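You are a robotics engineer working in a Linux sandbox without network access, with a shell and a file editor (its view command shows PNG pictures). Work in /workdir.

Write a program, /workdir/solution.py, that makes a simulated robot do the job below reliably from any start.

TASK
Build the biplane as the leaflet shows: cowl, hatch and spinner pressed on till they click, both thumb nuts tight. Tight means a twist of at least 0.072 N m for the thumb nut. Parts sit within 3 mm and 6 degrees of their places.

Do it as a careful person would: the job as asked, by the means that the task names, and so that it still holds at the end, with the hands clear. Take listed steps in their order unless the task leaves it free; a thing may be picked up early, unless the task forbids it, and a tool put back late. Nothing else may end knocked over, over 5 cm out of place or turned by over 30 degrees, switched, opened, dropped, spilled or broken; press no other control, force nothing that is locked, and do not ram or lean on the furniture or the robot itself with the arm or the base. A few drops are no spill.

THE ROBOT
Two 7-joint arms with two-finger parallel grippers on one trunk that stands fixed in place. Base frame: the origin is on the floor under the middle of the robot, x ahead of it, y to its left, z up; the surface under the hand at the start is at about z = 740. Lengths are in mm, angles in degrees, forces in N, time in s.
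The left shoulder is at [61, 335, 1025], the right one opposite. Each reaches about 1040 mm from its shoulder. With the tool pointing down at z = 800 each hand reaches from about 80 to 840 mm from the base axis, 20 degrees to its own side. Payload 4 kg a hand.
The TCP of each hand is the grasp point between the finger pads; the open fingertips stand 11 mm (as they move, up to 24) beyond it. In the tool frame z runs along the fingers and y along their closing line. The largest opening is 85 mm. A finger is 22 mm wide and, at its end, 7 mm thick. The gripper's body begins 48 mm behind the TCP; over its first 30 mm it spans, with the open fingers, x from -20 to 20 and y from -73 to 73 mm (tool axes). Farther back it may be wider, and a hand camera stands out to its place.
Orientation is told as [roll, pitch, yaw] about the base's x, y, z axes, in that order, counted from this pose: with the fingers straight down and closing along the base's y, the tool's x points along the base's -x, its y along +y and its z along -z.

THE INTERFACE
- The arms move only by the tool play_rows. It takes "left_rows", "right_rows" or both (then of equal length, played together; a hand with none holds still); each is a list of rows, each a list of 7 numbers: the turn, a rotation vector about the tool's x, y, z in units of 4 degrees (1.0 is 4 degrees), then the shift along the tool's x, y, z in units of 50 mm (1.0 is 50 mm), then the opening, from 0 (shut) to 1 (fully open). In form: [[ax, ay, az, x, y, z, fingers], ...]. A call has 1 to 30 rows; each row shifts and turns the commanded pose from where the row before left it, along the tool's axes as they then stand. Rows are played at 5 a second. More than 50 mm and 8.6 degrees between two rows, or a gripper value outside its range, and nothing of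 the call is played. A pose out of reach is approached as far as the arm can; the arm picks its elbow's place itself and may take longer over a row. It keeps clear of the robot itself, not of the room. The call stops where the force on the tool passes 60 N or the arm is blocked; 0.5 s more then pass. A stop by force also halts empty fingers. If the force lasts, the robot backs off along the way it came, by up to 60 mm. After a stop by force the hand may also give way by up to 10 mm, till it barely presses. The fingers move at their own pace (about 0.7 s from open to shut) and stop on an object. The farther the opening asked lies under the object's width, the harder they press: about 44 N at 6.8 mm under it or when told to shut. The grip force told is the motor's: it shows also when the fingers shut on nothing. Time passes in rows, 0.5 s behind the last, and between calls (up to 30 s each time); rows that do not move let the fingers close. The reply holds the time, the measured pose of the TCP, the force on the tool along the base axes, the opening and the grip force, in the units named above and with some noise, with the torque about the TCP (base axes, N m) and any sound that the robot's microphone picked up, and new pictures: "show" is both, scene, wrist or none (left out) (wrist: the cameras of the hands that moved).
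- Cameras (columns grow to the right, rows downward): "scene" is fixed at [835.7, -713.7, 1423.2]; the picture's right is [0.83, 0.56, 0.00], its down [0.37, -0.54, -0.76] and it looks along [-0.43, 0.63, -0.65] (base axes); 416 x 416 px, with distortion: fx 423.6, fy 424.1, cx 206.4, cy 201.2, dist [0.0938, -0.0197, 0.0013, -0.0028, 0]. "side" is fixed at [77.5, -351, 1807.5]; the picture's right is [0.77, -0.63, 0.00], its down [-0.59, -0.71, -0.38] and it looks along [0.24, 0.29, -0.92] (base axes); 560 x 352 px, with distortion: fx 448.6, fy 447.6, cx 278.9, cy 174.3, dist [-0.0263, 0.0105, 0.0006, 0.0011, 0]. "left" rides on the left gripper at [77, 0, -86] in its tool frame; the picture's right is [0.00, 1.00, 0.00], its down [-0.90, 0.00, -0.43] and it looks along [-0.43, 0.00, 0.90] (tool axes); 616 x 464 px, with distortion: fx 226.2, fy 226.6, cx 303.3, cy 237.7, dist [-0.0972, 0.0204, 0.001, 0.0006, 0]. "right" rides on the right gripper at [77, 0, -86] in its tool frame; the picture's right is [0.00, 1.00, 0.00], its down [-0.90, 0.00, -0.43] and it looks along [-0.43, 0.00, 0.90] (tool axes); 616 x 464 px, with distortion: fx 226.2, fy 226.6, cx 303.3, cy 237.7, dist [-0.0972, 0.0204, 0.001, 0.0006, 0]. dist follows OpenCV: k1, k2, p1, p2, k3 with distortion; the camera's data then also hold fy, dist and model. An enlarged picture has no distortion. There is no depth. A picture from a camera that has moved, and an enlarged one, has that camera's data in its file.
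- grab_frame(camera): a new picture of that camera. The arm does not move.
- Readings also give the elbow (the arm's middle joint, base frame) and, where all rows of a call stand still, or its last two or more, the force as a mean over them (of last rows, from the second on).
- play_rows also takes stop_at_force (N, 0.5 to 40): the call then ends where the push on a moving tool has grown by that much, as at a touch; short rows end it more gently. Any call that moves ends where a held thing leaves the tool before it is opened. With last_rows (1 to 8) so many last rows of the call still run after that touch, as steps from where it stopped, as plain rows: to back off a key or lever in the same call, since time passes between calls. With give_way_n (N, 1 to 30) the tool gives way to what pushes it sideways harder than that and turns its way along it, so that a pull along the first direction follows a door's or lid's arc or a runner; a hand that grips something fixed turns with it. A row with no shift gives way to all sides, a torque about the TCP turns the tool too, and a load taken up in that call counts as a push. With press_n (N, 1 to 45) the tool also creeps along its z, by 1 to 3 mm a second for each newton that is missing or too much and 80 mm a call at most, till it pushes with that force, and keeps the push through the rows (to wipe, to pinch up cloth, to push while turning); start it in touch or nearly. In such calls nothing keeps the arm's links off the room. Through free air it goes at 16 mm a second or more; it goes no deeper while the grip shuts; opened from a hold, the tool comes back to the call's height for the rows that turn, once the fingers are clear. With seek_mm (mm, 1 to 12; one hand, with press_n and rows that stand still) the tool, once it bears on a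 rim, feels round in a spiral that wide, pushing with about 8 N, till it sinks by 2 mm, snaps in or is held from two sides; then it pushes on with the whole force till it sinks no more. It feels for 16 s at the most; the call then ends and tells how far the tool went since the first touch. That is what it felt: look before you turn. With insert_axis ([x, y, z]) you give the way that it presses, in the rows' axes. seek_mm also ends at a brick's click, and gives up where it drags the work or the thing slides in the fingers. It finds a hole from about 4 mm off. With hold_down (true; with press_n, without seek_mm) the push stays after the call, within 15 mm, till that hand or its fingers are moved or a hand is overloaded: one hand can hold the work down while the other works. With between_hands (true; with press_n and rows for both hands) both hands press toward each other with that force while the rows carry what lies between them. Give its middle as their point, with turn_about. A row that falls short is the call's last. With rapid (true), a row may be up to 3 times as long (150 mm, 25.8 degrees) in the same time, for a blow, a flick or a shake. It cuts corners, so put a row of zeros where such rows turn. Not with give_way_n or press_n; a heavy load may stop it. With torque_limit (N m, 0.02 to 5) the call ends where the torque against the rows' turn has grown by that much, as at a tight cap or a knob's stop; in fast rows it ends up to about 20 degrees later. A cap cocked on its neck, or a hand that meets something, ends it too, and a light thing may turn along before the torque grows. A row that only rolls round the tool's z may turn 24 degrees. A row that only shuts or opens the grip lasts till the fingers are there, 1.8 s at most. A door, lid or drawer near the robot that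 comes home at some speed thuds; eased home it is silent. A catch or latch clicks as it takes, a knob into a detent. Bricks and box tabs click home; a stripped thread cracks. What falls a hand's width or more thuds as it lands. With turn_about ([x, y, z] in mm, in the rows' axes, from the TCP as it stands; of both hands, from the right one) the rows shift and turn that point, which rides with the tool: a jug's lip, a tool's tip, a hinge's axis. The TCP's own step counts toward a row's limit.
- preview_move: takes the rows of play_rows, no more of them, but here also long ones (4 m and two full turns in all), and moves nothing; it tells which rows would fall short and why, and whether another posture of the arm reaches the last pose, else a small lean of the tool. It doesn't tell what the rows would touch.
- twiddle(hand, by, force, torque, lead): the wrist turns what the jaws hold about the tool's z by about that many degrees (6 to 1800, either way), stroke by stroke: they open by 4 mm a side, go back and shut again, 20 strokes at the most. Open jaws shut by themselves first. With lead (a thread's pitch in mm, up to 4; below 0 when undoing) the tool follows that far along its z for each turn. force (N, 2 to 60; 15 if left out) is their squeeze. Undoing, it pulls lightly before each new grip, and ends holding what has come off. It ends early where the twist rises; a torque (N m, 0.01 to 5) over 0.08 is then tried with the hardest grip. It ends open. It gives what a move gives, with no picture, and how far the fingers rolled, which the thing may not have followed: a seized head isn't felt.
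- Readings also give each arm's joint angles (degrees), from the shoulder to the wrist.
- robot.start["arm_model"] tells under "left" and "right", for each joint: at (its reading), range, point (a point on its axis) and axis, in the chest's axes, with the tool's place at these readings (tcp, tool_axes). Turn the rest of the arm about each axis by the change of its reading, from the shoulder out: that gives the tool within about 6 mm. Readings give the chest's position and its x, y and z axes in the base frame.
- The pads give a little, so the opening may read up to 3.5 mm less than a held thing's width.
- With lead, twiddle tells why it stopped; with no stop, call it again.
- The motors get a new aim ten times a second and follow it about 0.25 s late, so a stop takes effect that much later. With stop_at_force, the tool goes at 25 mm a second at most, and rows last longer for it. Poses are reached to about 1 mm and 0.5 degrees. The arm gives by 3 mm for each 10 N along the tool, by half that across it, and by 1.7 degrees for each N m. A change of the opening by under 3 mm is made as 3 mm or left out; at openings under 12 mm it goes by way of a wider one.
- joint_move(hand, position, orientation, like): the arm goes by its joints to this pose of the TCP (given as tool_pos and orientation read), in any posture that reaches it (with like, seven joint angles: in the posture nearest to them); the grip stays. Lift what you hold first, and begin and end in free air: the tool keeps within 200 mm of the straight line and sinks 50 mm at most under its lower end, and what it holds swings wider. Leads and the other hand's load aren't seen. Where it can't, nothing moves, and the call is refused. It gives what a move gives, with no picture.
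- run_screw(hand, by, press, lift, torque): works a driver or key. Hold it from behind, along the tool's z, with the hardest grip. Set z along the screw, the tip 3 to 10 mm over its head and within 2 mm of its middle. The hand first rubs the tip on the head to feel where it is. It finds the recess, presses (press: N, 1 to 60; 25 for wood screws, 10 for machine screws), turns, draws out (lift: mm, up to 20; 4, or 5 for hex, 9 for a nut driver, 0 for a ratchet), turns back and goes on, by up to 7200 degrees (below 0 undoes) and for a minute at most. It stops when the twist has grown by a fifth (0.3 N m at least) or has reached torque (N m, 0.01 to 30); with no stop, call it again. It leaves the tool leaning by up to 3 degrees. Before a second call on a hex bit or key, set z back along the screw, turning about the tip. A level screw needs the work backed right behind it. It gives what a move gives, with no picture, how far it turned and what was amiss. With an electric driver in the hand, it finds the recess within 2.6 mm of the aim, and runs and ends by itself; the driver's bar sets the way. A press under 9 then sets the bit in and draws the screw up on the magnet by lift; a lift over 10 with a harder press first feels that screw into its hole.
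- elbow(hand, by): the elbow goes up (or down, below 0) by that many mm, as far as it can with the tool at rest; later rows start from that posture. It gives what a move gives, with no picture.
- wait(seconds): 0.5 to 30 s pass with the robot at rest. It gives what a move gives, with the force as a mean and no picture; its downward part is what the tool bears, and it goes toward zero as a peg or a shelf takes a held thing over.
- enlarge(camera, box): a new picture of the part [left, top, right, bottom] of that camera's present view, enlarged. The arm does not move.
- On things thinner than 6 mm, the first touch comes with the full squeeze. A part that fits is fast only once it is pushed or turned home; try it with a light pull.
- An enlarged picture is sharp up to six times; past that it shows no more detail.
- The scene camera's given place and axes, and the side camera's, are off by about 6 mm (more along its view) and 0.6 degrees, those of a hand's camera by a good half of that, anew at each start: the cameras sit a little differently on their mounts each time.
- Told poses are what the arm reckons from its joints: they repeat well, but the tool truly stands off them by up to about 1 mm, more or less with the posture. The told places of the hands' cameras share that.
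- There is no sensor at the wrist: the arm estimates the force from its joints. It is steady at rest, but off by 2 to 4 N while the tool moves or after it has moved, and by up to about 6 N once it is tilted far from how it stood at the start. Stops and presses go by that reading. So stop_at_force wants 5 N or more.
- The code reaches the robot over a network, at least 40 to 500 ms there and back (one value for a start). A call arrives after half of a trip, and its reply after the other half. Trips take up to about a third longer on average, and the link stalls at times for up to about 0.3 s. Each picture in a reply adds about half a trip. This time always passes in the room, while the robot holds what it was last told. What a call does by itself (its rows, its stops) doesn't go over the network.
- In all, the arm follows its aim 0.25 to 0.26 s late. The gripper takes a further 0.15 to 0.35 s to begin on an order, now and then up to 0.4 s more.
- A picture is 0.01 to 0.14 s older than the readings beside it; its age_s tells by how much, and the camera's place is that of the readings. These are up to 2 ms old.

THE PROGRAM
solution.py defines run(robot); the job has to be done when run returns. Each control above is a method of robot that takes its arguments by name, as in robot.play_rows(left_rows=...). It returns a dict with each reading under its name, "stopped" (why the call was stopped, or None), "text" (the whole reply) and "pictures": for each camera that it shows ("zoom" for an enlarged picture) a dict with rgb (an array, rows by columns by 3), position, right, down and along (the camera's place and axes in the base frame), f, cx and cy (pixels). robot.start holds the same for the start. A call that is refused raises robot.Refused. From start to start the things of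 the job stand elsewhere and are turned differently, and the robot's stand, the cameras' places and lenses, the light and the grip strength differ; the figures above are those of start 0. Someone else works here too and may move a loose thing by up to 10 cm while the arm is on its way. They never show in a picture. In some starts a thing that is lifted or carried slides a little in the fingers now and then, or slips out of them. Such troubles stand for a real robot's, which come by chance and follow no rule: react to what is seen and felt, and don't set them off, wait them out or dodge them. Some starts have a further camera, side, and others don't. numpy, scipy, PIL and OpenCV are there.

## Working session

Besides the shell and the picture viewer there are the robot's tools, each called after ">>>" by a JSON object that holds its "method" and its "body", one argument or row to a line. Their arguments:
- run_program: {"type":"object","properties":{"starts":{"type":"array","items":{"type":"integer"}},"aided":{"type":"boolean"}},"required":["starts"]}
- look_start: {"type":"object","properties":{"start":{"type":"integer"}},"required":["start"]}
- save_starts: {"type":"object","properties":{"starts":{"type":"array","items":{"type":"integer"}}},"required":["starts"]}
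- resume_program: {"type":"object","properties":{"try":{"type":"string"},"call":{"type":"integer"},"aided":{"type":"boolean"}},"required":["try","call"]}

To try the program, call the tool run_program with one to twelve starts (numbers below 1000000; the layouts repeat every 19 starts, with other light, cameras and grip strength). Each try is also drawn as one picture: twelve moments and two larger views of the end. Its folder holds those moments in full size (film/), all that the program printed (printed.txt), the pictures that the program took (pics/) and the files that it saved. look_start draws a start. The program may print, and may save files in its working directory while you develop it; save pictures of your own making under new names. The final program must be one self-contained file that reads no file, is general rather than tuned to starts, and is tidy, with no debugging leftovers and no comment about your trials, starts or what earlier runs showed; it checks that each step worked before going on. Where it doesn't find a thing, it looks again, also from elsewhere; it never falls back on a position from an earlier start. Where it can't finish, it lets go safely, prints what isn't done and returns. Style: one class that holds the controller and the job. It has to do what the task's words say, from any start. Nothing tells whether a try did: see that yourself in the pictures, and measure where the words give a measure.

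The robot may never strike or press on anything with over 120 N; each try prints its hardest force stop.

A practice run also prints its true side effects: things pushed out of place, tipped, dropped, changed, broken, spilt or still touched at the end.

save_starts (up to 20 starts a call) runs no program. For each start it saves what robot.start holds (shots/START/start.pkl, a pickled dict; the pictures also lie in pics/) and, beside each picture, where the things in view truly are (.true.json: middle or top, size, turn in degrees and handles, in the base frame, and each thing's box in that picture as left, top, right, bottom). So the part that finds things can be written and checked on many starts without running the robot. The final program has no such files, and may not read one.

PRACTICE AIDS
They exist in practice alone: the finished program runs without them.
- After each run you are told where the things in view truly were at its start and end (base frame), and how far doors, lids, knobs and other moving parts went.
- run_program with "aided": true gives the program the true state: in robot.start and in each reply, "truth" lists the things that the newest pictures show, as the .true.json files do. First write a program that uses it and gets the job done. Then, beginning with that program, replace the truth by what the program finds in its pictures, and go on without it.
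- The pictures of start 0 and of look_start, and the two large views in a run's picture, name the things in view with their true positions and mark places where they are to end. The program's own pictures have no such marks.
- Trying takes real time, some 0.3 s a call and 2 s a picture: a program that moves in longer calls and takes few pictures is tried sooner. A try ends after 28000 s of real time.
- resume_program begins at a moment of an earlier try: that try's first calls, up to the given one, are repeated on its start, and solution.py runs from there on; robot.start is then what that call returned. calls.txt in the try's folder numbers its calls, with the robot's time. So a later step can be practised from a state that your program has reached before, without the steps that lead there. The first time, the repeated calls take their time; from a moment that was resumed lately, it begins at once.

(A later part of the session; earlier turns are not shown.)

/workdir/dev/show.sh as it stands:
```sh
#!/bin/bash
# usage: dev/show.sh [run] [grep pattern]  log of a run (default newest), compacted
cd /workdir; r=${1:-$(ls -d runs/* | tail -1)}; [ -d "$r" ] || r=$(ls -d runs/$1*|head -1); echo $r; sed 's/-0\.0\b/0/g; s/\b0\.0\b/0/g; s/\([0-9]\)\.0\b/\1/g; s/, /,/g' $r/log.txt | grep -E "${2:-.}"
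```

>>> {"method": "run_program", "body": {
  "starts": [133,134,135,136,137,138,139,140,141,142,144,151]
}}

```text
start 133: the program ran to its end; ended at 3003 s after 1630 calls; force stops 0; side effects: none; picture: runs/033_start133/film.png
truly, at the start (base frame, mm): lower wing middle [543.0, 232.0, 768.0], turned -90.0 degrees; lower wing middle [463.0, -361.0, 768.0], turned -90.0 degrees; wing strut middle [476.0, 70.0, 799.0], turned -90.0 degrees; wing strut middle [476.0, -200.0, 799.0], turned -90.0 degrees; upper wing middle [543.0, -305.0, 768.0], turned -90.0 degrees; tailplane middle [464.0, 240.0, 766.0], turned -90.0 degrees; tail fin middle [545.0, 114.0, 781.0], turned -90.0 degrees; micro receiver middle [249.0, 130.0, 762.0], turned 160.0 degrees; two-cell battery middle [358.0, -392.0, 764.0], turned -167.0 degrees; nose motor middle [337.0, 170.0, 768.0], turned -90.0 degrees; small propeller middle [359.0, 270.0, 782.0], turned -90.0 degrees; thumb nut middle [276.0, -262.0, 758.0], turned 121.0 degrees; thumb nut middle [285.0, -307.0, 758.0], turned 47.0 degrees; top cowl middle [555.0, 23.0, 761.0], turned -97.0 degrees; canopy hatch middle [378.0, -231.0, 766.0], turned -68.0 degrees; spinner cone middle [319.0, -405.0, 781.0], turned -90.0 degrees
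truly, at the end (base frame, mm): lower wing middle [391.0, 16.0, 776.0], turned -94.0 degrees; lower wing middle [385.0, -141.0, 787.0], turned -92.0 degrees; wing strut middle [280.0, 275.0, 766.0], turned -90.0 degrees; wing strut middle [389.0, 57.0, 816.0], turned 86.0 degrees; upper wing middle [538.0, -296.0, 768.0], turned -91.0 degrees; tailplane middle [545.0, -65.0, 815.0], turned -91.0 degrees; tail fin middle [551.0, -61.0, 834.0], turned -91.0 degrees; micro receiver middle [343.0, -61.0, 818.0], turned -91.0 degrees; two-cell battery middle [446.0, -63.0, 815.0], turned 89.0 degrees; nose motor middle [302.0, -62.0, 799.0], turned -91.0 degrees; small propeller middle [290.0, -62.0, 799.0], turned -91.0 degrees; thumb nut middle [272.0, -248.0, 758.0], turned 119.0 degrees; thumb nut middle [280.0, -293.0, 758.0], turned 46.0 degrees; top cowl middle [343.0, -61.0, 825.0], turned 88.0 degrees; canopy hatch middle [446.0, -63.0, 827.0], turned -91.0 degrees; spinner cone middle [277.0, -61.0, 799.0], turned -91.0 degrees
/workdir/runs/033_start133
propeller: the fingers missed the propeller
spinner: the spinner is not where it was
spinner: the spinner lies askew in the fingers
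left strut: the left strut does not go home
left strut: the left wing is not to be seen in its place
right strut: the right strut is not where it was
The right strut is not to be found.
Not done: right strut, upper wing, left nut, right nut

start 134: the program ran to its end; ended at 1540 s after 792 calls; force stops 0; side effects: none; picture: runs/033_start134/film.png
truly, at the start (base frame, mm): lower wing middle [593.0, 281.0, 768.0], turned -90.0 degrees; lower wing middle [513.0, -311.0, 768.0], turned -90.0 degrees; wing strut middle [526.0, 120.0, 799.0], turned -90.0 degrees; wing strut middle [526.0, -150.0, 799.0], turned -90.0 degrees; upper wing middle [593.0, -255.0, 768.0], turned -90.0 degrees; tailplane middle [514.0, 290.0, 766.0], turned -90.0 degrees; tail fin middle [596.0, 164.0, 781.0], turned -90.0 degrees; micro receiver middle [367.0, 322.0, 762.0], turned -94.0 degrees; two-cell battery middle [310.0, -184.0, 764.0], turned -42.0 degrees; nose motor middle [387.0, 220.0, 768.0], turned -90.0 degrees; small propeller middle [409.0, 320.0, 782.0], turned -90.0 degrees; thumb nut middle [458.0, -301.0, 758.0], turned 126.0 degrees; thumb nut middle [408.0, -364.0, 758.0], turned 174.0 degrees; top cowl middle [347.0, -110.0, 761.0], turned 33.0 degrees; canopy hatch middle [389.0, -184.0, 766.0], turned -116.0 degrees; spinner cone middle [369.0, -355.0, 781.0], turned -90.0 degrees
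truly, at the end (base frame, mm): lower wing middle [435.0, 63.0, 779.0], turned -90.0 degrees; lower wing middle [436.0, -90.0, 779.0], turned -90.0 degrees; wing strut middle [431.0, 96.0, 822.0], turned -90.0 degrees; wing strut middle [431.0, -122.0, 822.0], turned -90.0 degrees; upper wing middle [435.0, -12.0, 868.0], turned -90.0 degrees; tailplane middle [593.0, -13.0, 814.0], turned -90.0 degrees; tail fin middle [599.0, -13.0, 834.0], turned -90.0 degrees; micro receiver middle [391.0, -13.0, 815.0], turned -90.0 degrees; two-cell battery middle [494.0, -13.0, 813.0], turned 90.0 degrees; nose motor middle [351.0, -13.0, 796.0], turned -90.0 degrees; small propeller middle [339.0, -13.0, 795.0], turned -90.0 degrees; thumb nut middle [430.0, -37.0, 878.0], turned -115.0 degrees; thumb nut middle [430.0, 11.0, 878.0], turned 177.0 degrees; top cowl middle [391.0, -13.0, 821.0], turned 90.0 degrees; canopy hatch middle [494.0, -13.0, 826.0], turned 90.0 degrees; spinner cone middle [325.0, -13.0, 795.0], turned -90.0 degrees
/workdir/runs/033_start134
battery: the battery slipped out of the fingers
spinner: the spinner lies askew in the fingers
The biplane is built.

start 135: the program ran to its end; ended at 1309 s after 760 calls; force stops 0; side effects: none; picture: runs/033_start135/film.png
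truly, at the start (base frame, mm): lower wing middle [593.0, 232.0, 768.0], turned -90.0 degrees; lower wing middle [513.0, -361.0, 768.0], turned -90.0 degrees; wing strut middle [526.0, 70.0, 799.0], turned -90.0 degrees; wing strut middle [526.0, -200.0, 799.0], turned -90.0 degrees; upper wing middle [593.0, -305.0, 768.0], turned -90.0 degrees; tailplane middle [514.0, 240.0, 766.0], turned -90.0 degrees; tail fin middle [595.0, 114.0, 781.0], turned -90.0 degrees; micro receiver middle [464.0, 243.0, 762.0], turned -99.0 degrees; two-cell battery middle [445.0, -238.0, 764.0], turned 111.0 degrees; nose motor middle [387.0, 170.0, 768.0], turned -90.0 degrees; small propeller middle [409.0, 270.0, 782.0], turned -90.0 degrees; thumb nut middle [500.0, -244.0, 758.0], turned 62.0 degrees; thumb nut middle [295.0, -221.0, 758.0], turned 51.0 degrees; top cowl middle [525.0, 143.0, 761.0], turned -97.0 degrees; canopy hatch middle [326.0, -342.0, 766.0], turned -170.0 degrees; spinner cone middle [369.0, -405.0, 781.0], turned -90.0 degrees
truly, at the end (base frame, mm): lower wing middle [593.0, 232.0, 768.0], turned -90.0 degrees; lower wing middle [513.0, -361.0, 768.0], turned -90.0 degrees; wing strut middle [526.0, 70.0, 799.0], turned -90.0 degrees; wing strut middle [526.0, -200.0, 799.0], turned -90.0 degrees; upper wing middle [593.0, -305.0, 768.0], turned -90.0 degrees; tailplane middle [514.0, 240.0, 766.0], turned -90.0 degrees; tail fin middle [595.0, 113.0, 781.0], turned -90.0 degrees; micro receiver middle [353.0, 231.0, 815.0], turned 30.0 degrees; two-cell battery middle [404.0, 141.0, 813.0], turned -150.0 degrees; nose motor middle [333.0, 266.0, 796.0], turned -150.0 degrees; small propeller middle [409.0, 270.0, 782.0], turned -90.0 degrees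; thumb nut middle [500.0, -244.0, 758.0], turned 62.0 degrees; thumb nut middle [295.0, -221.0, 758.0], turned 51.0 degrees; top cowl middle [353.0, 231.0, 821.0], turned 30.0 degrees; canopy hatch middle [404.0, 142.0, 826.0], turned -150.0 degrees; spinner cone middle [367.0, -405.0, 760.0], turned -90.0 degrees
/workdir/runs/033_start135
motor: the fuselage is not to be seen in its place
The motor is not to be found.
Not done: motor, propeller, spinner, tailplane, fin, left wing, right wing, left strut, right strut, upper wing, left nut, right nut

start 136: the program ran to its end; ended at 1584 s after 692 calls; force stops 0; side effects: none; picture: runs/033_start136/film.png
truly, at the start (base frame, mm): lower wing middle [593.0, 332.0, 768.0], turned -90.0 degrees; lower wing middle [513.0, -261.0, 768.0], turned -90.0 degrees; wing strut middle [526.0, 170.0, 799.0], turned -90.0 degrees; wing strut middle [526.0, -100.0, 799.0], turned -90.0 degrees; upper wing middle [593.0, -205.0, 768.0], turned -90.0 degrees; tailplane middle [514.0, 340.0, 766.0], turned -90.0 degrees; tail fin middle [595.0, 214.0, 781.0], turned -90.0 degrees; micro receiver middle [367.0, 323.0, 762.0], turned 7.0 degrees; two-cell battery middle [466.0, -109.0, 764.0], turned -52.0 degrees; nose motor middle [387.0, 270.0, 768.0], turned -90.0 degrees; small propeller middle [409.0, 370.0, 782.0], turned -90.0 degrees; thumb nut middle [332.0, -195.0, 758.0], turned -56.0 degrees; thumb nut middle [369.0, -325.0, 758.0], turned 12.0 degrees; top cowl middle [330.0, 90.0, 761.0], turned -98.0 degrees; canopy hatch middle [393.0, -157.0, 766.0], turned -158.0 degrees; spinner cone middle [369.0, -305.0, 781.0], turned -90.0 degrees
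truly, at the end (base frame, mm): lower wing middle [434.0, 112.0, 779.0], turned -89.0 degrees; lower wing middle [436.0, -41.0, 779.0], turned -89.0 degrees; wing strut middle [429.0, 144.0, 822.0], turned -89.0 degrees; wing strut middle [431.0, -74.0, 822.0], turned -89.0 degrees; upper wing middle [435.0, 35.0, 868.0], turned -89.0 degrees; tailplane middle [593.0, 37.0, 814.0], turned -90.0 degrees; tail fin middle [598.0, 37.0, 834.0], turned -90.0 degrees; micro receiver middle [391.0, 35.0, 815.0], turned 90.0 degrees; two-cell battery middle [494.0, 36.0, 813.0], turned -89.0 degrees; nose motor middle [350.0, 35.0, 796.0], turned -90.0 degrees; small propeller middle [338.0, 34.0, 795.0], turned -89.0 degrees; thumb nut middle [430.0, 59.0, 878.0], turned -51.0 degrees; thumb nut middle [430.0, 11.0, 878.0], turned 142.0 degrees; top cowl middle [391.0, 35.0, 821.0], turned -89.0 degrees; canopy hatch middle [494.0, 36.0, 826.0], turned -89.0 degrees; spinner cone middle [325.0, 34.0, 795.0], turned -90.0 degrees
/workdir/runs/033_start136
The biplane is built.

start 137: the program ran to its end; ended at 2191 s after 1019 calls; force stops 0; side effects: none; picture: runs/033_start137/film.png
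truly, at the start (base frame, mm): lower wing middle [593.0, 431.0, 768.0], turned -90.0 degrees; lower wing middle [513.0, -161.0, 768.0], turned -90.0 degrees; wing strut middle [526.0, 270.0, 799.0], turned -90.0 degrees; wing strut middle [526.0, 0.0, 799.0], turned -90.0 degrees; upper wing middle [593.0, -105.0, 768.0], turned -90.0 degrees; tailplane middle [514.0, 440.0, 766.0], turned -90.0 degrees; tail fin middle [596.0, 314.0, 781.0], turned -90.0 degrees; micro receiver middle [279.0, 226.0, 762.0], turned -15.0 degrees; two-cell battery middle [423.0, -78.0, 764.0], turned 139.0 degrees; nose motor middle [387.0, 370.0, 768.0], turned -90.0 degrees; small propeller middle [409.0, 470.0, 782.0], turned -90.0 degrees; thumb nut middle [252.0, -63.0, 746.0], turned 169.0 degrees; thumb nut middle [469.0, -48.0, 758.0], turned -7.0 degrees; top cowl middle [447.0, 533.0, 761.0], turned -117.0 degrees; canopy hatch middle [317.0, -166.0, 766.0], turned 100.0 degrees; spinner cone middle [369.0, -205.0, 781.0], turned -90.0 degrees
truly, at the end (base frame, mm): lower wing middle [434.0, 213.0, 779.0], turned -90.0 degrees; lower wing middle [434.0, 60.0, 779.0], turned -90.0 degrees; wing strut middle [428.0, 246.0, 822.0], turned -90.0 degrees; wing strut middle [429.0, 28.0, 822.0], turned -90.0 degrees; upper wing middle [434.0, 137.0, 868.0], turned -90.0 degrees; tailplane middle [592.0, 137.0, 814.0], turned -91.0 degrees; tail fin middle [598.0, 137.0, 834.0], turned -90.0 degrees; micro receiver middle [390.0, 137.0, 815.0], turned -90.0 degrees; two-cell battery middle [493.0, 137.0, 813.0], turned -90.0 degrees; nose motor middle [350.0, 137.0, 796.0], turned -90.0 degrees; small propeller middle [338.0, 137.0, 795.0], turned -90.0 degrees; thumb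 nut middle [429.0, 113.0, 878.0], turned 5.0 degrees; thumb nut middle [429.0, 161.0, 878.0], turned 64.0 degrees; top cowl middle [390.0, 136.0, 821.0], turned 90.0 degrees; canopy hatch middle [493.0, 137.0, 826.0], turned 90.0 degrees; spinner cone middle [325.0, 137.0, 795.0], turned 88.0 degrees
/workdir/runs/033_start137
spinner: the spinner lies askew in the fingers
spinner: the spinner is not where it was
spinner: the spinner lies askew in the fingers
spinner: the spinner lies askew in the fingers
spinner: the spinner lies askew in the fingers
The biplane is built.

start 138: the program crashed; ended at 1271 s after 818 calls; force stops 0; side effects: none; picture: runs/033_start138/film.png
truly, at the start (base frame, mm): lower wing middle [543.0, 331.0, 768.0], turned -90.0 degrees; lower wing middle [463.0, -261.0, 768.0], turned -90.0 degrees; wing strut middle [476.0, 170.0, 799.0], turned -90.0 degrees; wing strut middle [476.0, -100.0, 799.0], turned -90.0 degrees; upper wing middle [543.0, -205.0, 768.0], turned -90.0 degrees; tailplane middle [464.0, 340.0, 766.0], turned -90.0 degrees; tail fin middle [546.0, 214.0, 781.0], turned -90.0 degrees; micro receiver middle [246.0, 133.0, 762.0], turned -151.0 degrees; two-cell battery middle [348.0, -123.0, 764.0], turned -121.0 degrees; nose motor middle [337.0, 270.0, 768.0], turned -90.0 degrees; small propeller middle [359.0, 370.0, 782.0], turned -90.0 degrees; thumb nut middle [297.0, -298.0, 758.0], turned -140.0 degrees; thumb nut middle [253.0, -305.0, 758.0], turned 144.0 degrees; top cowl middle [274.0, 286.0, 761.0], turned 4.0 degrees; canopy hatch middle [248.0, -225.0, 766.0], turned -142.0 degrees; spinner cone middle [319.0, -305.0, 781.0], turned -90.0 degrees
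truly, at the end (base frame, mm): lower wing middle [383.0, 114.0, 779.0], turned -90.0 degrees; lower wing middle [383.0, -42.0, 779.0], turned -90.0 degrees; wing strut middle [378.0, 146.0, 822.0], turned -90.0 degrees; wing strut middle [378.0, -75.0, 822.0], turned 90.0 degrees; upper wing middle [382.0, 38.0, 869.0], turned -90.0 degrees; tailplane middle [541.0, 38.0, 814.0], turned -90.0 degrees; tail fin middle [546.0, 38.0, 834.0], turned -90.0 degrees; micro receiver middle [339.0, 37.0, 815.0], turned 90.0 degrees; two-cell battery middle [442.0, 37.0, 813.0], turned -90.0 degrees; nose motor middle [298.0, 37.0, 796.0], turned -90.0 degrees; small propeller middle [287.0, 37.0, 795.0], turned -90.0 degrees; thumb nut middle [297.0, -298.0, 758.0], turned -139.0 degrees; thumb nut middle [253.0, -305.0, 758.0], turned 144.0 degrees; top cowl middle [339.0, 37.0, 821.0], turned -90.0 degrees; canopy hatch middle [442.0, 38.0, 826.0], turned 90.0 degrees; spinner cone middle [273.0, 37.0, 795.0], turned -89.0 degrees
/workdir/runs/033_start138
spinner: the arm did not get to the plane
upper wing: the right hand cannot get at the right wing
upper wing: the right hand cannot get at the right wing
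upper wing: the right hand cannot get at the right wing
upper wing: the right hand cannot get at the right wing
upper wing: the right hand cannot get at the right wing
upper wing: the right hand cannot get at the right wing
upper wing: the right hand cannot get at the right wing
upper wing: the right hand cannot get at the right wing
upper wing: the right hand cannot get at the right wing
Traceback (most recent call last):
  File "solution.py", line 2115, in attempt
    try: return super().attempt(name)
                ~~~~~~~~~~~~~~~^^^^^^
  File "solution.py", line 1948, in attempt
    self.check_seat(name, hand, watched and not is_nut(name))
    ~~~~~~~~~~~~~~~^^^^^^^^^^^^^^^^^^^^^^^^^^^^^^^^^^^^^^^^^^
  File "solution.py", line 1908, in check_seat
    self.settle_upper_wing()
    ~~~~~~~~~~~~~~~~~~~~~~^^
  File "solution.py", line 1899, in settle_upper_wing
    self.raise_wing(hand)
    ~~~~~~~~~~~~~~~^^^^^^
  File "solution.py", line 1772, in raise_wing
    self.hold_wing(hand, hand + " wing", 112)
    ~~~~~~~~~~~~~~^^^^^^^^^^^^^^^^^^^^^^^^^^^
  File "solution.py", line 1763, in hold_wing
    raise RuntimeError(f"the {hand} hand cannot get at the {name}")
RuntimeError: the right hand cannot get at the right wing

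During handling of the above exception, another exception occurred:

Traceback (most recent call last):
  File "solution.py", line 2147, in run
    try: b.build()
         ~~~~~~~^^
  File "solution.py", line 1997, in build
    if not self.mount(name):
           ~~~~~~~~~~^^^^^^
  File "solution.py", line 2123, in mount
    self.checkpoint('before '+name); self.log('==== MOUNT',name); r=super().mount(name)
                                                                    ~~~~~~~~~~~~~^^^^^^
  File "solution.py", line 1979, in mount
    self.attempt(name)
    ~~~~~~~~~~~~^^^^^^
  File "solution.py", line 2120, in attempt
    if self.ntrouble>self.maxtrouble: raise KeyError('too many troubles')
                                      ^^^^^^^^^^^^^^^^^^^^^^^^^^^^^^^^^^^
KeyError: 'too many troubles'

start 139: the program crashed; ended at 1510 s after 863 calls; force stops 0; side effects: none; picture: runs/033_start139/film.png
truly, at the start (base frame, mm): lower wing middle [643.0, 331.0, 768.0], turned -90.0 degrees; lower wing middle [563.0, -261.0, 768.0], turned -90.0 degrees; wing strut middle [576.0, 170.0, 799.0], turned -90.0 degrees; wing strut middle [576.0, -100.0, 799.0], turned -90.0 degrees; upper wing middle [643.0, -205.0, 768.0], turned -90.0 degrees; tailplane middle [564.0, 340.0, 766.0], turned -90.0 degrees; tail fin middle [646.0, 214.0, 781.0], turned -90.0 degrees; micro receiver middle [484.0, 351.0, 762.0], turned -180.0 degrees; two-cell battery middle [495.0, -244.0, 764.0], turned 165.0 degrees; nose motor middle [437.0, 270.0, 768.0], turned -90.0 degrees; small propeller middle [459.0, 370.0, 782.0], turned -90.0 degrees; thumb nut middle [531.0, -132.0, 758.0], turned 178.0 degrees; thumb nut middle [577.0, -146.0, 758.0], turned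 142.0 degrees; top cowl middle [338.0, -45.0, 761.0], turned 53.0 degrees; canopy hatch middle [366.0, -197.0, 766.0], turned -116.0 degrees; spinner cone middle [419.0, -305.0, 781.0], turned -90.0 degrees
truly, at the end (base frame, mm): lower wing middle [483.0, 114.0, 779.0], turned -89.0 degrees; lower wing middle [483.0, -40.0, 779.0], turned -91.0 degrees; wing strut middle [478.0, 146.0, 822.0], turned -89.0 degrees; wing strut middle [477.0, -73.0, 822.0], turned -90.0 degrees; upper wing middle [485.0, 37.0, 869.0], turned -90.0 degrees; tailplane middle [642.0, 38.0, 814.0], turned -90.0 degrees; tail fin middle [647.0, 38.0, 834.0], turned -90.0 degrees; micro receiver middle [441.0, 37.0, 815.0], turned 90.0 degrees; two-cell battery middle [543.0, 38.0, 813.0], turned -90.0 degrees; nose motor middle [400.0, 36.0, 796.0], turned -90.0 degrees; small propeller middle [388.0, 36.0, 795.0], turned -90.0 degrees; thumb nut middle [399.0, -184.0, 758.0], turned 179.0 degrees; thumb nut middle [577.0, -146.0, 758.0], turned 142.0 degrees; top cowl middle [440.0, 37.0, 821.0], turned 90.0 degrees; canopy hatch middle [543.0, 37.0, 826.0], turned 90.0 degrees; spinner cone middle [375.0, 36.0, 795.0], turned -90.0 degrees
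/workdir/runs/033_start139
tailplane: the tailplane slipped out of the fingers
left wing: the left wing does not sit in its place
left wing: the left wing lies askew in the fingers
upper wing: the right hand cannot get at the right wing
upper wing: the right hand cannot get at the right wing
upper wing: the right hand cannot get at the right wing
upper wing: the right hand cannot get at the right wing
upper wing: the right hand cannot get at the right wing
upper wing: the right hand cannot get at the right wing
upper wing: the right hand cannot get at the right wing
Traceback (most recent call last):
  File "solution.py", line 2115, in attempt
    try: return super().attempt(name)
                ~~~~~~~~~~~~~~~^^^^^^
  File "solution.py", line 1948, in attempt
    self.check_seat(name, hand, watched and not is_nut(name))
    ~~~~~~~~~~~~~~~^^^^^^^^^^^^^^^^^^^^^^^^^^^^^^^^^^^^^^^^^^
  File "solution.py", line 1908, in check_seat
    self.settle_upper_wing()
    ~~~~~~~~~~~~~~~~~~~~~~^^
  File "solution.py", line 1899, in settle_upper_wing
    self.raise_wing(hand)
    ~~~~~~~~~~~~~~~^^^^^^
  File "solution.py", line 1772, in raise_wing
    self.hold_wing(hand, hand + " wing", 112)
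    ~~~~~~~~~~~~~~^^^^^^^^^^^^^^^^^^^^^^^^^^^
  File "solution.py", line 1763, in hold_wing
    raise RuntimeError(f"the {hand} hand cannot get at the {name}")
RuntimeError: the right hand cannot get at the right wing

During handling of the above exception, another exception occurred:

Traceback (most recent call last):
  File "solution.py", line 2147, in run
    try: b.build()
         ~~~~~~~^^
  File "solution.py", line 1997, in build
    if not self.mount(name):
           ~~~~~~~~~~^^^^^^
  File "solution.py", line 2123, in mount
    self.checkpoint('before '+name); self.log('==== MOUNT',name); r=super().mount(name)
                                                                    ~~~~~~~~~~~~~^^^^^^
  File "solution.py", line 1979, in mount
    self.attempt(name)
    ~~~~~~~~~~~~^^^^^^
  File "solution.py", line 2120, in attempt
    if self.ntrouble>self.maxtrouble: raise KeyError('too many troubles')
                                      ^^^^^^^^^^^^^^^^^^^^^^^^^^^^^^^^^^^
KeyError: 'too many troubles'

start 140: the program ran to its end; ended at 1828 s after 778 calls; force stops 0; side effects: none; picture: runs/033_start140/film.png
truly, at the start (base frame, mm): lower wing middle [593.0, 382.0, 768.0], turned -90.0 degrees; lower wing middle [513.0, -211.0, 768.0], turned -90.0 degrees; wing strut middle [526.0, 220.0, 799.0], turned -90.0 degrees; wing strut middle [526.0, -50.0, 799.0], turned -90.0 degrees; upper wing middle [593.0, -155.0, 768.0], turned -90.0 degrees; tailplane middle [514.0, 390.0, 766.0], turned -90.0 degrees; tail fin middle [595.0, 264.0, 781.0], turned -90.0 degrees; micro receiver middle [325.0, 185.0, 762.0], turned -71.0 degrees; two-cell battery middle [302.0, -80.0, 764.0], turned -29.0 degrees; nose motor middle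 [387.0, 320.0, 768.0], turned -90.0 degrees; small propeller middle [409.0, 420.0, 782.0], turned -90.0 degrees; thumb nut middle [299.0, -235.0, 758.0], turned -162.0 degrees; thumb nut middle [676.0, -175.0, 746.0], turned -81.0 degrees; top cowl middle [436.0, 500.0, 760.0], turned -30.0 degrees; canopy hatch middle [319.0, -184.0, 766.0], turned -97.0 degrees; spinner cone middle [369.0, -255.0, 781.0], turned -90.0 degrees
truly, at the end (base frame, mm): lower wing middle [435.0, 163.0, 779.0], turned -90.0 degrees; lower wing middle [435.0, 10.0, 779.0], turned -90.0 degrees; wing strut middle [430.0, 196.0, 822.0], turned -90.0 degrees; wing strut middle [430.0, -22.0, 822.0], turned -90.0 degrees; upper wing middle [435.0, 87.0, 868.0], turned -90.0 degrees; tailplane middle [593.0, 87.0, 814.0], turned -90.0 degrees; tail fin middle [598.0, 87.0, 834.0], turned -90.0 degrees; micro receiver middle [391.0, 87.0, 815.0], turned 90.0 degrees; two-cell battery middle [494.0, 87.0, 813.0], turned 90.0 degrees; nose motor middle [350.0, 87.0, 796.0], turned -90.0 degrees; small propeller middle [338.0, 88.0, 795.0], turned -90.0 degrees; thumb nut middle [430.0, 111.0, 878.0], turned 81.0 degrees; thumb nut middle [429.0, 63.0, 878.0], turned -144.0 degrees; top cowl middle [390.0, 87.0, 821.0], turned -90.0 degrees; canopy hatch middle [493.0, 87.0, 826.0], turned -91.0 degrees; spinner cone middle [325.0, 88.0, 795.0], turned -90.0 degrees
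/workdir/runs/033_start140
The biplane is built.

start 141: the program ran to its end; ended at 2056 s after 968 calls; force stops 0; side effects: none; picture: runs/033_start141/film.png
truly, at the start (base frame, mm): lower wing middle [643.0, 332.0, 768.0], turned -90.0 degrees; lower wing middle [563.0, -261.0, 768.0], turned -90.0 degrees; wing strut middle [576.0, 170.0, 799.0], turned -90.0 degrees; wing strut middle [576.0, -100.0, 799.0], turned -90.0 degrees; upper wing middle [643.0, -205.0, 768.0], turned -90.0 degrees; tailplane middle [564.0, 340.0, 766.0], turned -90.0 degrees; tail fin middle [645.0, 214.0, 781.0], turned -90.0 degrees; micro receiver middle [331.0, 244.0, 762.0], turned 57.0 degrees; two-cell battery middle [378.0, -260.0, 764.0], turned 170.0 degrees; nose motor middle [437.0, 270.0, 768.0], turned -90.0 degrees; small propeller middle [459.0, 370.0, 782.0], turned -90.0 degrees; thumb nut middle [369.0, -129.0, 758.0], turned -152.0 degrees; thumb nut middle [510.0, -143.0, 758.0], turned -171.0 degrees; top cowl middle [370.0, 189.0, 761.0], turned -66.0 degrees; canopy hatch middle [450.0, -110.0, 766.0], turned -63.0 degrees; spinner cone middle [419.0, -305.0, 781.0], turned -90.0 degrees
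truly, at the end (base frame, mm): lower wing middle [485.0, 113.0, 780.0], turned -90.0 degrees; lower wing middle [485.0, -40.0, 779.0], turned -90.0 degrees; wing strut middle [480.0, 145.0, 822.0], turned -90.0 degrees; wing strut middle [480.0, -72.0, 822.0], turned -90.0 degrees; upper wing middle [485.0, 36.0, 868.0], turned -90.0 degrees; tailplane middle [643.0, 37.0, 814.0], turned -90.0 degrees; tail fin middle [649.0, 37.0, 834.0], turned -90.0 degrees; micro receiver middle [441.0, 37.0, 815.0], turned -90.0 degrees; two-cell battery middle [544.0, 37.0, 813.0], turned -90.0 degrees; nose motor middle [400.0, 37.0, 796.0], turned -90.0 degrees; small propeller middle [388.0, 37.0, 795.0], turned -90.0 degrees; thumb nut middle [480.0, 60.0, 878.0], turned 142.0 degrees; thumb nut middle [480.0, 12.0, 878.0], turned 164.0 degrees; top cowl middle [441.0, 36.0, 821.0], turned 90.0 degrees; canopy hatch middle [544.0, 36.0, 826.0], turned -90.0 degrees; spinner cone middle [375.0, 37.0, 795.0], turned -90.0 degrees
/workdir/runs/033_start141
receiver: the fingers missed the receiver
spinner: the spinner lies askew in the fingers
spinner: the spinner lies askew in the fingers
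left wing: the fuselage is not to be seen in its place
The biplane is built.

start 142: the program ran to its end; ended at 1493 s after 757 calls; force stops 0; side effects: none; picture: runs/033_start142/film.png
truly, at the start (base frame, mm): lower wing middle [593.0, 232.0, 768.0], turned -90.0 degrees; lower wing middle [513.0, -361.0, 768.0], turned -90.0 degrees; wing strut middle [526.0, 70.0, 799.0], turned -90.0 degrees; wing strut middle [526.0, -200.0, 799.0], turned -90.0 degrees; upper wing middle [593.0, -305.0, 768.0], turned -90.0 degrees; tailplane middle [514.0, 240.0, 766.0], turned -90.0 degrees; tail fin middle [595.0, 114.0, 781.0], turned -90.0 degrees; micro receiver middle [468.0, 250.0, 762.0], turned 85.0 degrees; two-cell battery middle [422.0, -212.0, 764.0], turned 170.0 degrees; nose motor middle [387.0, 170.0, 768.0], turned -90.0 degrees; small propeller middle [409.0, 270.0, 782.0], turned -90.0 degrees; thumb nut middle [309.0, -252.0, 758.0], turned -141.0 degrees; thumb nut middle [302.0, -340.0, 758.0], turned 157.0 degrees; top cowl middle [412.0, 328.0, 761.0], turned 35.0 degrees; canopy hatch middle [445.0, -277.0, 766.0], turned 15.0 degrees; spinner cone middle [369.0, -405.0, 781.0], turned -90.0 degrees
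truly, at the end (base frame, mm): lower wing middle [434.0, 13.0, 779.0], turned -90.0 degrees; lower wing middle [434.0, -140.0, 779.0], turned -90.0 degrees; wing strut middle [429.0, 46.0, 822.0], turned -90.0 degrees; wing strut middle [430.0, -172.0, 822.0], turned -90.0 degrees; upper wing middle [434.0, -63.0, 868.0], turned -90.0 degrees; tailplane middle [592.0, -62.0, 814.0], turned -90.0 degrees; tail fin middle [598.0, -62.0, 834.0], turned -90.0 degrees; micro receiver middle [390.0, -63.0, 815.0], turned 90.0 degrees; two-cell battery middle [493.0, -63.0, 813.0], turned -90.0 degrees; nose motor middle [349.0, -63.0, 796.0], turned -90.0 degrees; small propeller middle [338.0, -63.0, 795.0], turned -90.0 degrees; thumb nut middle [429.0, -39.0, 878.0], turned -49.0 degrees; thumb nut middle [429.0, -87.0, 878.0], turned -55.0 degrees; top cowl middle [390.0, -63.0, 821.0], turned 90.0 degrees; canopy hatch middle [493.0, -63.0, 826.0], turned 91.0 degrees; spinner cone middle [324.0, -63.0, 795.0], turned -89.0 degrees
/workdir/runs/033_start142
right nut: the right nut slipped out of the fingers
The biplane is built.

start 144: the program crashed; ended at 1807 s after 1309 calls; force stops 0; side effects: biplane fin is still touched; picture: runs/033_start144/film.png
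truly, at the start (base frame, mm): lower wing middle [543.0, 331.0, 768.0], turned -90.0 degrees; lower wing middle [463.0, -261.0, 768.0], turned -90.0 degrees; wing strut middle [476.0, 170.0, 799.0], turned -90.0 degrees; wing strut middle [476.0, -100.0, 799.0], turned -90.0 degrees; upper wing middle [543.0, -205.0, 768.0], turned -90.0 degrees; tailplane middle [464.0, 340.0, 766.0], turned -90.0 degrees; tail fin middle [546.0, 214.0, 781.0], turned -90.0 degrees; micro receiver middle [402.0, 363.0, 762.0], turned -84.0 degrees; two-cell battery middle [277.0, -244.0, 764.0], turned 69.0 degrees; nose motor middle [337.0, 270.0, 768.0], turned -90.0 degrees; small propeller middle [359.0, 370.0, 782.0], turned -90.0 degrees; thumb nut middle [200.0, -291.0, 746.0], turned 159.0 degrees; thumb nut middle [383.0, -107.0, 758.0], turned -26.0 degrees; top cowl middle [265.0, 174.0, 761.0], turned -17.0 degrees; canopy hatch middle [282.0, -177.0, 766.0], turned 115.0 degrees; spinner cone middle [319.0, -305.0, 781.0], turned -90.0 degrees
truly, at the end (base frame, mm): lower wing middle [543.0, 331.0, 768.0], turned -90.0 degrees; lower wing middle [463.0, -261.0, 768.0], turned -90.0 degrees; wing strut middle [476.0, 170.0, 799.0], turned -90.0 degrees; wing strut middle [476.0, -100.0, 799.0], turned -90.0 degrees; upper wing middle [543.0, -205.0, 768.0], turned -90.0 degrees; tailplane middle [543.0, 34.0, 814.0], turned -90.0 degrees; tail fin middle [278.0, 375.0, 779.0], turned -15.0 degrees; micro receiver middle [341.0, 34.0, 815.0], turned -90.0 degrees; two-cell battery middle [444.0, 33.0, 813.0], turned 90.0 degrees; nose motor middle [300.0, 33.0, 796.0], turned -90.0 degrees; small propeller middle [288.0, 33.0, 795.0], turned -90.0 degrees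; thumb nut middle [200.0, -291.0, 746.0], turned 159.0 degrees; thumb nut middle [383.0, -107.0, 758.0], turned -26.0 degrees; top cowl middle [341.0, 34.0, 821.0], turned 90.0 degrees; canopy hatch middle [444.0, 34.0, 826.0], turned 90.0 degrees; spinner cone middle [275.0, 33.0, 795.0], turned -89.0 degrees
ingers
spinner: the arm did not get to the plane
fin: the fin slipped out of the fingers
fin: the hands cannot meet to turn the fin over
fin: the hands cannot meet to turn the fin over
fin: the hands cannot meet to turn the fin over
fin: the hands cannot meet to turn the fin over
fin: the hands cannot meet to turn the fin over
fin: the hands cannot meet to turn the fin over
fin: the hands cannot meet to turn the fin over
Traceback (most recent call last):
  File "solution.py", line 2115, in attempt
    try: return super().attempt(name)
                ~~~~~~~~~~~~~~~^^^^^^
  File "solution.py", line 1936, in attempt
    taken = self.take_up(name)
  File "solution.py", line 1919, in take_up
    taken = self.turn_over(name) if is_flat(name) and awkwardness(name, lying) > 45 else None
            ~~~~~~~~~~~~~~^^^^^^
  File "solution.py", line 1557, in turn_over
    self.hand_over(choice[0], plan)
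    ~~~~~~~~~~~~~~^^^^^^^^^^^^^^^^^
  File "solution.py", line 2078, in hand_over
    self.log('HAND OVER',giver,to_step(plan.grip.tool@frame(z=fingertip(plan.grip.width))@inv(DOWN)).round()); super().hand_over(giver,plan); self.log('handed over')
                                                                                                               ~~~~~~~~~~~~~~~~~^^^^^^^^^^^^
  File "solution.py", line 1534, in hand_over
    raise RuntimeError(f"the hands cannot meet to turn the {name} over")
RuntimeError: the hands cannot meet to turn the fin over

During handling of the above exception, another exception occurred:

Traceback (most recent call last):
  File "solution.py", line 2147, in run
    try: b.build()
         ~~~~~~~^^
  File "solution.py", line 1997, in build
    if not self.mount(name):
           ~~~~~~~~~~^^^^^^
  File "solution.py", line 2123, in mount
    self.checkpoint('before '+name); self.log('==== MOUNT',name); r=super().mount(name)
                                                                    ~~~~~~~~~~~~~^^^^^^
  File "solution.py", line 1979, in mount
    self.attempt(name)
    ~~~~~~~~~~~~^^^^^^
  File "solution.py", line 2120, in attempt
    if self.ntrouble>self.maxtrouble: raise KeyError('too many troubles')
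                                      ^^^^^^^^^^^^^^^^^^^^^^^^^^^^^^^^^^^
KeyError: 'too many troubles'

start 151: the program ran to its end; ended at 1621 s after 734 calls; force stops 0; side effects: none; picture: runs/033_start151/film.png
truly, at the start (base frame, mm): lower wing middle [593.0, 281.0, 768.0], turned -90.0 degrees; lower wing middle [513.0, -311.0, 768.0], turned -90.0 degrees; wing strut middle [526.0, 120.0, 799.0], turned -90.0 degrees; wing strut middle [526.0, -150.0, 799.0], turned -90.0 degrees; upper wing middle [593.0, -255.0, 768.0], turned -90.0 degrees; tailplane middle [514.0, 290.0, 766.0], turned -90.0 degrees; tail fin middle [596.0, 164.0, 781.0], turned -90.0 degrees; micro receiver middle [458.0, 173.0, 762.0], turned -38.0 degrees; two-cell battery middle [505.0, -198.0, 764.0], turned -18.0 degrees; nose motor middle [387.0, 220.0, 768.0], turned -90.0 degrees; small propeller middle [409.0, 320.0, 782.0], turned -90.0 degrees; thumb nut middle [288.0, -223.0, 758.0], turned 56.0 degrees; thumb nut middle [439.0, -185.0, 758.0], turned 12.0 degrees; top cowl middle [531.0, 400.0, 759.0], turned 147.0 degrees; canopy hatch middle [348.0, -172.0, 766.0], turned -112.0 degrees; spinner cone middle [369.0, -355.0, 781.0], turned -90.0 degrees
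truly, at the end (base frame, mm): lower wing middle [431.0, 64.0, 779.0], turned -89.0 degrees; lower wing middle [433.0, -89.0, 779.0], turned -89.0 degrees; wing strut middle [425.0, 96.0, 822.0], turned -89.0 degrees; wing strut middle [428.0, -121.0, 822.0], turned -89.0 degrees; upper wing middle [432.0, -12.0, 868.0], turned -89.0 degrees; tailplane middle [590.0, -12.0, 814.0], turned -90.0 degrees; tail fin middle [596.0, -11.0, 834.0], turned -89.0 degrees; micro receiver middle [388.0, -13.0, 815.0], turned 90.0 degrees; two-cell battery middle [491.0, -12.0, 813.0], turned -90.0 degrees; nose motor middle [348.0, -13.0, 796.0], turned -90.0 degrees; small propeller middle [336.0, -13.0, 795.0], turned -90.0 degrees; thumb nut middle [427.0, 12.0, 878.0], turned 87.0 degrees; thumb nut middle [427.0, -36.0, 878.0], turned -179.0 degrees; top cowl middle [388.0, -13.0, 821.0], turned -90.0 degrees; canopy hatch middle [491.0, -12.0, 826.0], turned -90.0 degrees; spinner cone middle [323.0, -13.0, 795.0], turned -90.0 degrees
/workdir/runs/033_start151
tailplane: the tailplane slipped out of the fingers
The biplane is built.
```

```bash
cd /workdir; dev/show.sh 033_start135 | sed -n '/MOUNT motor/,$p' | cut -c1-200 | head -60
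```

```text
[391s c249] ==== MOUNT motor
[395s c253] PLAN motor left grip [-21,0,-6,0,0,0] gap 16 from [-20.8,235,16,0,0,0] lean 0 to [-58.4,1,44,0,0,-0.2] 1.0s
[399s c256] fit61 motor 0.90 doubt 0.17 d [0.7,0.8,0.1,0,0,0.1]
[404s c259] fingers left 0 -> 22.1 21.7
[412s c264] watch True [22,-149,212] [-0.2,-21.9,114.7]
[413s c267] fit62 fuselage 0.82 doubt 0.20 d [0.8,0.1,0.2,0,0.1,-0.1]
[413s c267] fit63 fuselage 0.94 doubt 0.24 d [-0.5,0.4,0.1,-0.1,0,-0.3]
[413s c267] fit64 motor 0.82 doubt 0.10 d [-0.5,0.4,-0.8,0.1,0.5,-0.1]
[414s c268] feed clearance 2.06
[424s c275] push stopped left [0.1,0,-21.3] dF [-1,1,0] w 21.4
[430s c276] wiggle 0.6 [0.2,0.2,-2] [1,0,0]
[433s c278] push stopped left [-0.5,-0.3,-17.9] dF [0,0,0] w 21.4
[433s c279] !! PATH left -6.32 3 load of 9
[438s c284] fit65 fuselage 0.95 doubt 0.22 d [-0.1,-1.1,0.1,0,0,0.1]
[438s c284] fit66 fuselage 0.95 doubt 0.23 d [-0.8,-0.8,-0.2,0.1,-0.1,-0.2]
[438s c284] fit67 motor 0.83 doubt 0.10 d [0.4,0.1,-0.4,0.1,0.4,-0.1]
[440s c285] feed clearance 1.66
[448s c292] push stopped left [0.1,0.1,-34.8] dF [0,0,0] w 21.4
[453s c293] wiggle 1.6 [0,0.6,-2.3] [0,-2,0]
[458s c295] push stopped left [0.1,-0.1,-20.4] dF [0,3,0] w 21.4
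[458s c296] !! PATH left -3.73 3 load of 8
[463s c301] fit68 fuselage 0.27 doubt 1.50 d [4,0,0.3,0,0,0]
[463s c301] fit69 fuselage 0.29 doubt 0.48 d [-1.2,-1,-0.4,0.1,-0.2,0]
[463s c301] fit70 fuselage 0.29 doubt 0.53 d [13.1,-12.2,0.1,0,0,0.1]
[463s c301] fit71 fuselage 0.22 doubt 0.74 d [4.5,9.7,0.3,0,0,-4.4]
[463s c301] !! TROUBLE motor RuntimeError('the fuselage is not to be seen in its place')
[466s c303] LAY DOWN motor
[475s c315] push stopped left [-0.3,-0.1,-29.4] dF [-3,0,-2] w 21.4
[475s c315] RELEASE motor at [-89.3,322.5,42.1,-7.4,-13,-59.4] awk 14
[477s c316] fingers left 32.1 -> 32.3 0.1
[503s c329] fit72 fuselage 0.25 doubt 1.04 d [7.9,1.7,-0.5,0,-0.3,0.2]
[503s c329] fit73 fuselage 0.24 doubt 0.90 d [0,0,-0.1,0,0,0]
[503s c329] fit74 fuselage 0.13 doubt 0.72 d [2.1,-4.6,0.4,1.5,-0.4,-1.7]
[503s c329] fit75 fuselage 0.15 doubt 0.60 d [2.2,-0.7,0.4,-0.1,0,0.6]
[503s c329] fit76 fuselage 0.23 doubt 0.60 d [1,-7.5,1.6,1,0.8,-2.3]
[503s c329] fit77 fuselage 0.22 doubt 0.51 d [0,0.1,0.3,0.2,0.1,0.1]
[503s c329] fit78 fuselage 0.13 doubt 0.82 d [1.7,-0.2,0.9,0.2,0.3,-1.7]
[503s c329] fit79 fuselage 0.13 doubt 0.72 d [0,0.4,0.3,-0.6,0.1,-0.4]
[503s c329] fit80 fuselage 0.10 doubt 0.84 d [5.6,-3.2,1.5,0.3,-0.6,-2.5]
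[503s c329] fit81 fuselage 0.12 doubt 0.66 d [-0.3,-1.7,0.1,0.8,0.1,-1]
[503s c329] PLANE [0.4,-0.2,0,0,0,-0.2] True
[532s c343] cand82 motor [[144,-126],[136,-357],[198,-124],[77,-243],[175,377],[197,-214],[180,-80],[180,-401],[91,366],[63,-288],[-50,255],[283,-179],[293,-79]]
[548s c356] rec83 motor 0.27 [150.1,-339.6,16.3,-120.3,-119.4,-14.7] awk 14 8.5s
[578s c368] cand84 motor [[88,-370],[169,-405],[139,299],[110,305],[200,-365],[68,303],[158,241],[199,291],[-99,335],[200,-132],[140,-367],[91,359],[91,252],[137,-125],[199,-296],[-29,269],[193,-88],[
[626s c393] cand85 motor [[71,-299],[-48,358],[147,-125],[80,-239],[197,-270],[147,-355],[135,-361],[147,-400],[196,-194],[145,-79],[115,-312],[196,-344],[248,20],[251,106]]
[653s c409] rec86 motor 0.29 [-76.1,323.7,15.6,-42.3,111.2,-117.5] awk 149 11.6s
[684s c420] rec87 motor 0.26 [146.2,-146.5,15.5,-73.9,70.9,-84.1] awk 149 10.3s
[704s c426] cand88 motor [[162,241],[67,305],[108,305],[-72,260],[137,-216],[90,358],[91,256],[1,200],[198,-127],[-65,-350],[148,-94],[197,283],[139,-125],[-81,234],[248,25],[247,72]]
[733s c445] cand89 motor [[166,-94],[193,-372],[135,-363],[55,-297],[198,-127],[138,-125],[150,-405],[67,-372],[277,-199]]
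[741s c453] rec90 motor 0.17 [146,-145,20,63.8,-103,-29.8] awk 105 12.6s
[765s c465] rec91 motor 0.33 [150.9,-339.8,16.3,-119.6,-120.1,-14.6] awk 14 10.2s
[787s c471] cand92 motor [[-78,305],[168,-93],[-52,220],[145,-127],[135,297],[199,-128],[137,-224],[91,363],[64,300],[110,301],[151,371],[84,-227],[244,68],[284,-188]]
[795s c479] rec93 motor 0.18 [-44.4,321,16.6,29.6,-163.3,3.7] awk 14 11.7s
[827s c490] rec94 motor 0.24 [149.6,-123.2,16.5,-120.3,-119.1,-15] awk 14 9.6s
[856s c501] rec95 motor 0.17 [-24,238.6,15.3,0.1,0.1,-0.1] awk 0 0.9s
[865s c507] cand96 motor [[71,-304],[137,-120],[141,-354],[77,-237],[197,-218],[144,-77],[190,-396],[281,-170]]
[877s c517] cand97 motor [[143,303],[197,300],[71,307],[108,306],[-45,279],[156,238],[5,178],[92,253],[90,356],[187,365],[-68,316],[301,113]]
[915s c542] rec98 motor 0.17 [-53.1,4.1,43.4,0,-0.1,-0.1] awk 0 0.8s
[936s c553] rec99 motor 0.30 [-38.8,238.6,16.5,166.1,-53.6,20.7] awk 14 11.3s
[958s c559] cand100 motor [[168,371],[167,-87],[168,-392],[198,-356],[143,-126],[142,-357],[61,-293],[76,-241],[198,-191],[117,-285],[98,373],[164,230],[286,-179],[293,-78]]
```

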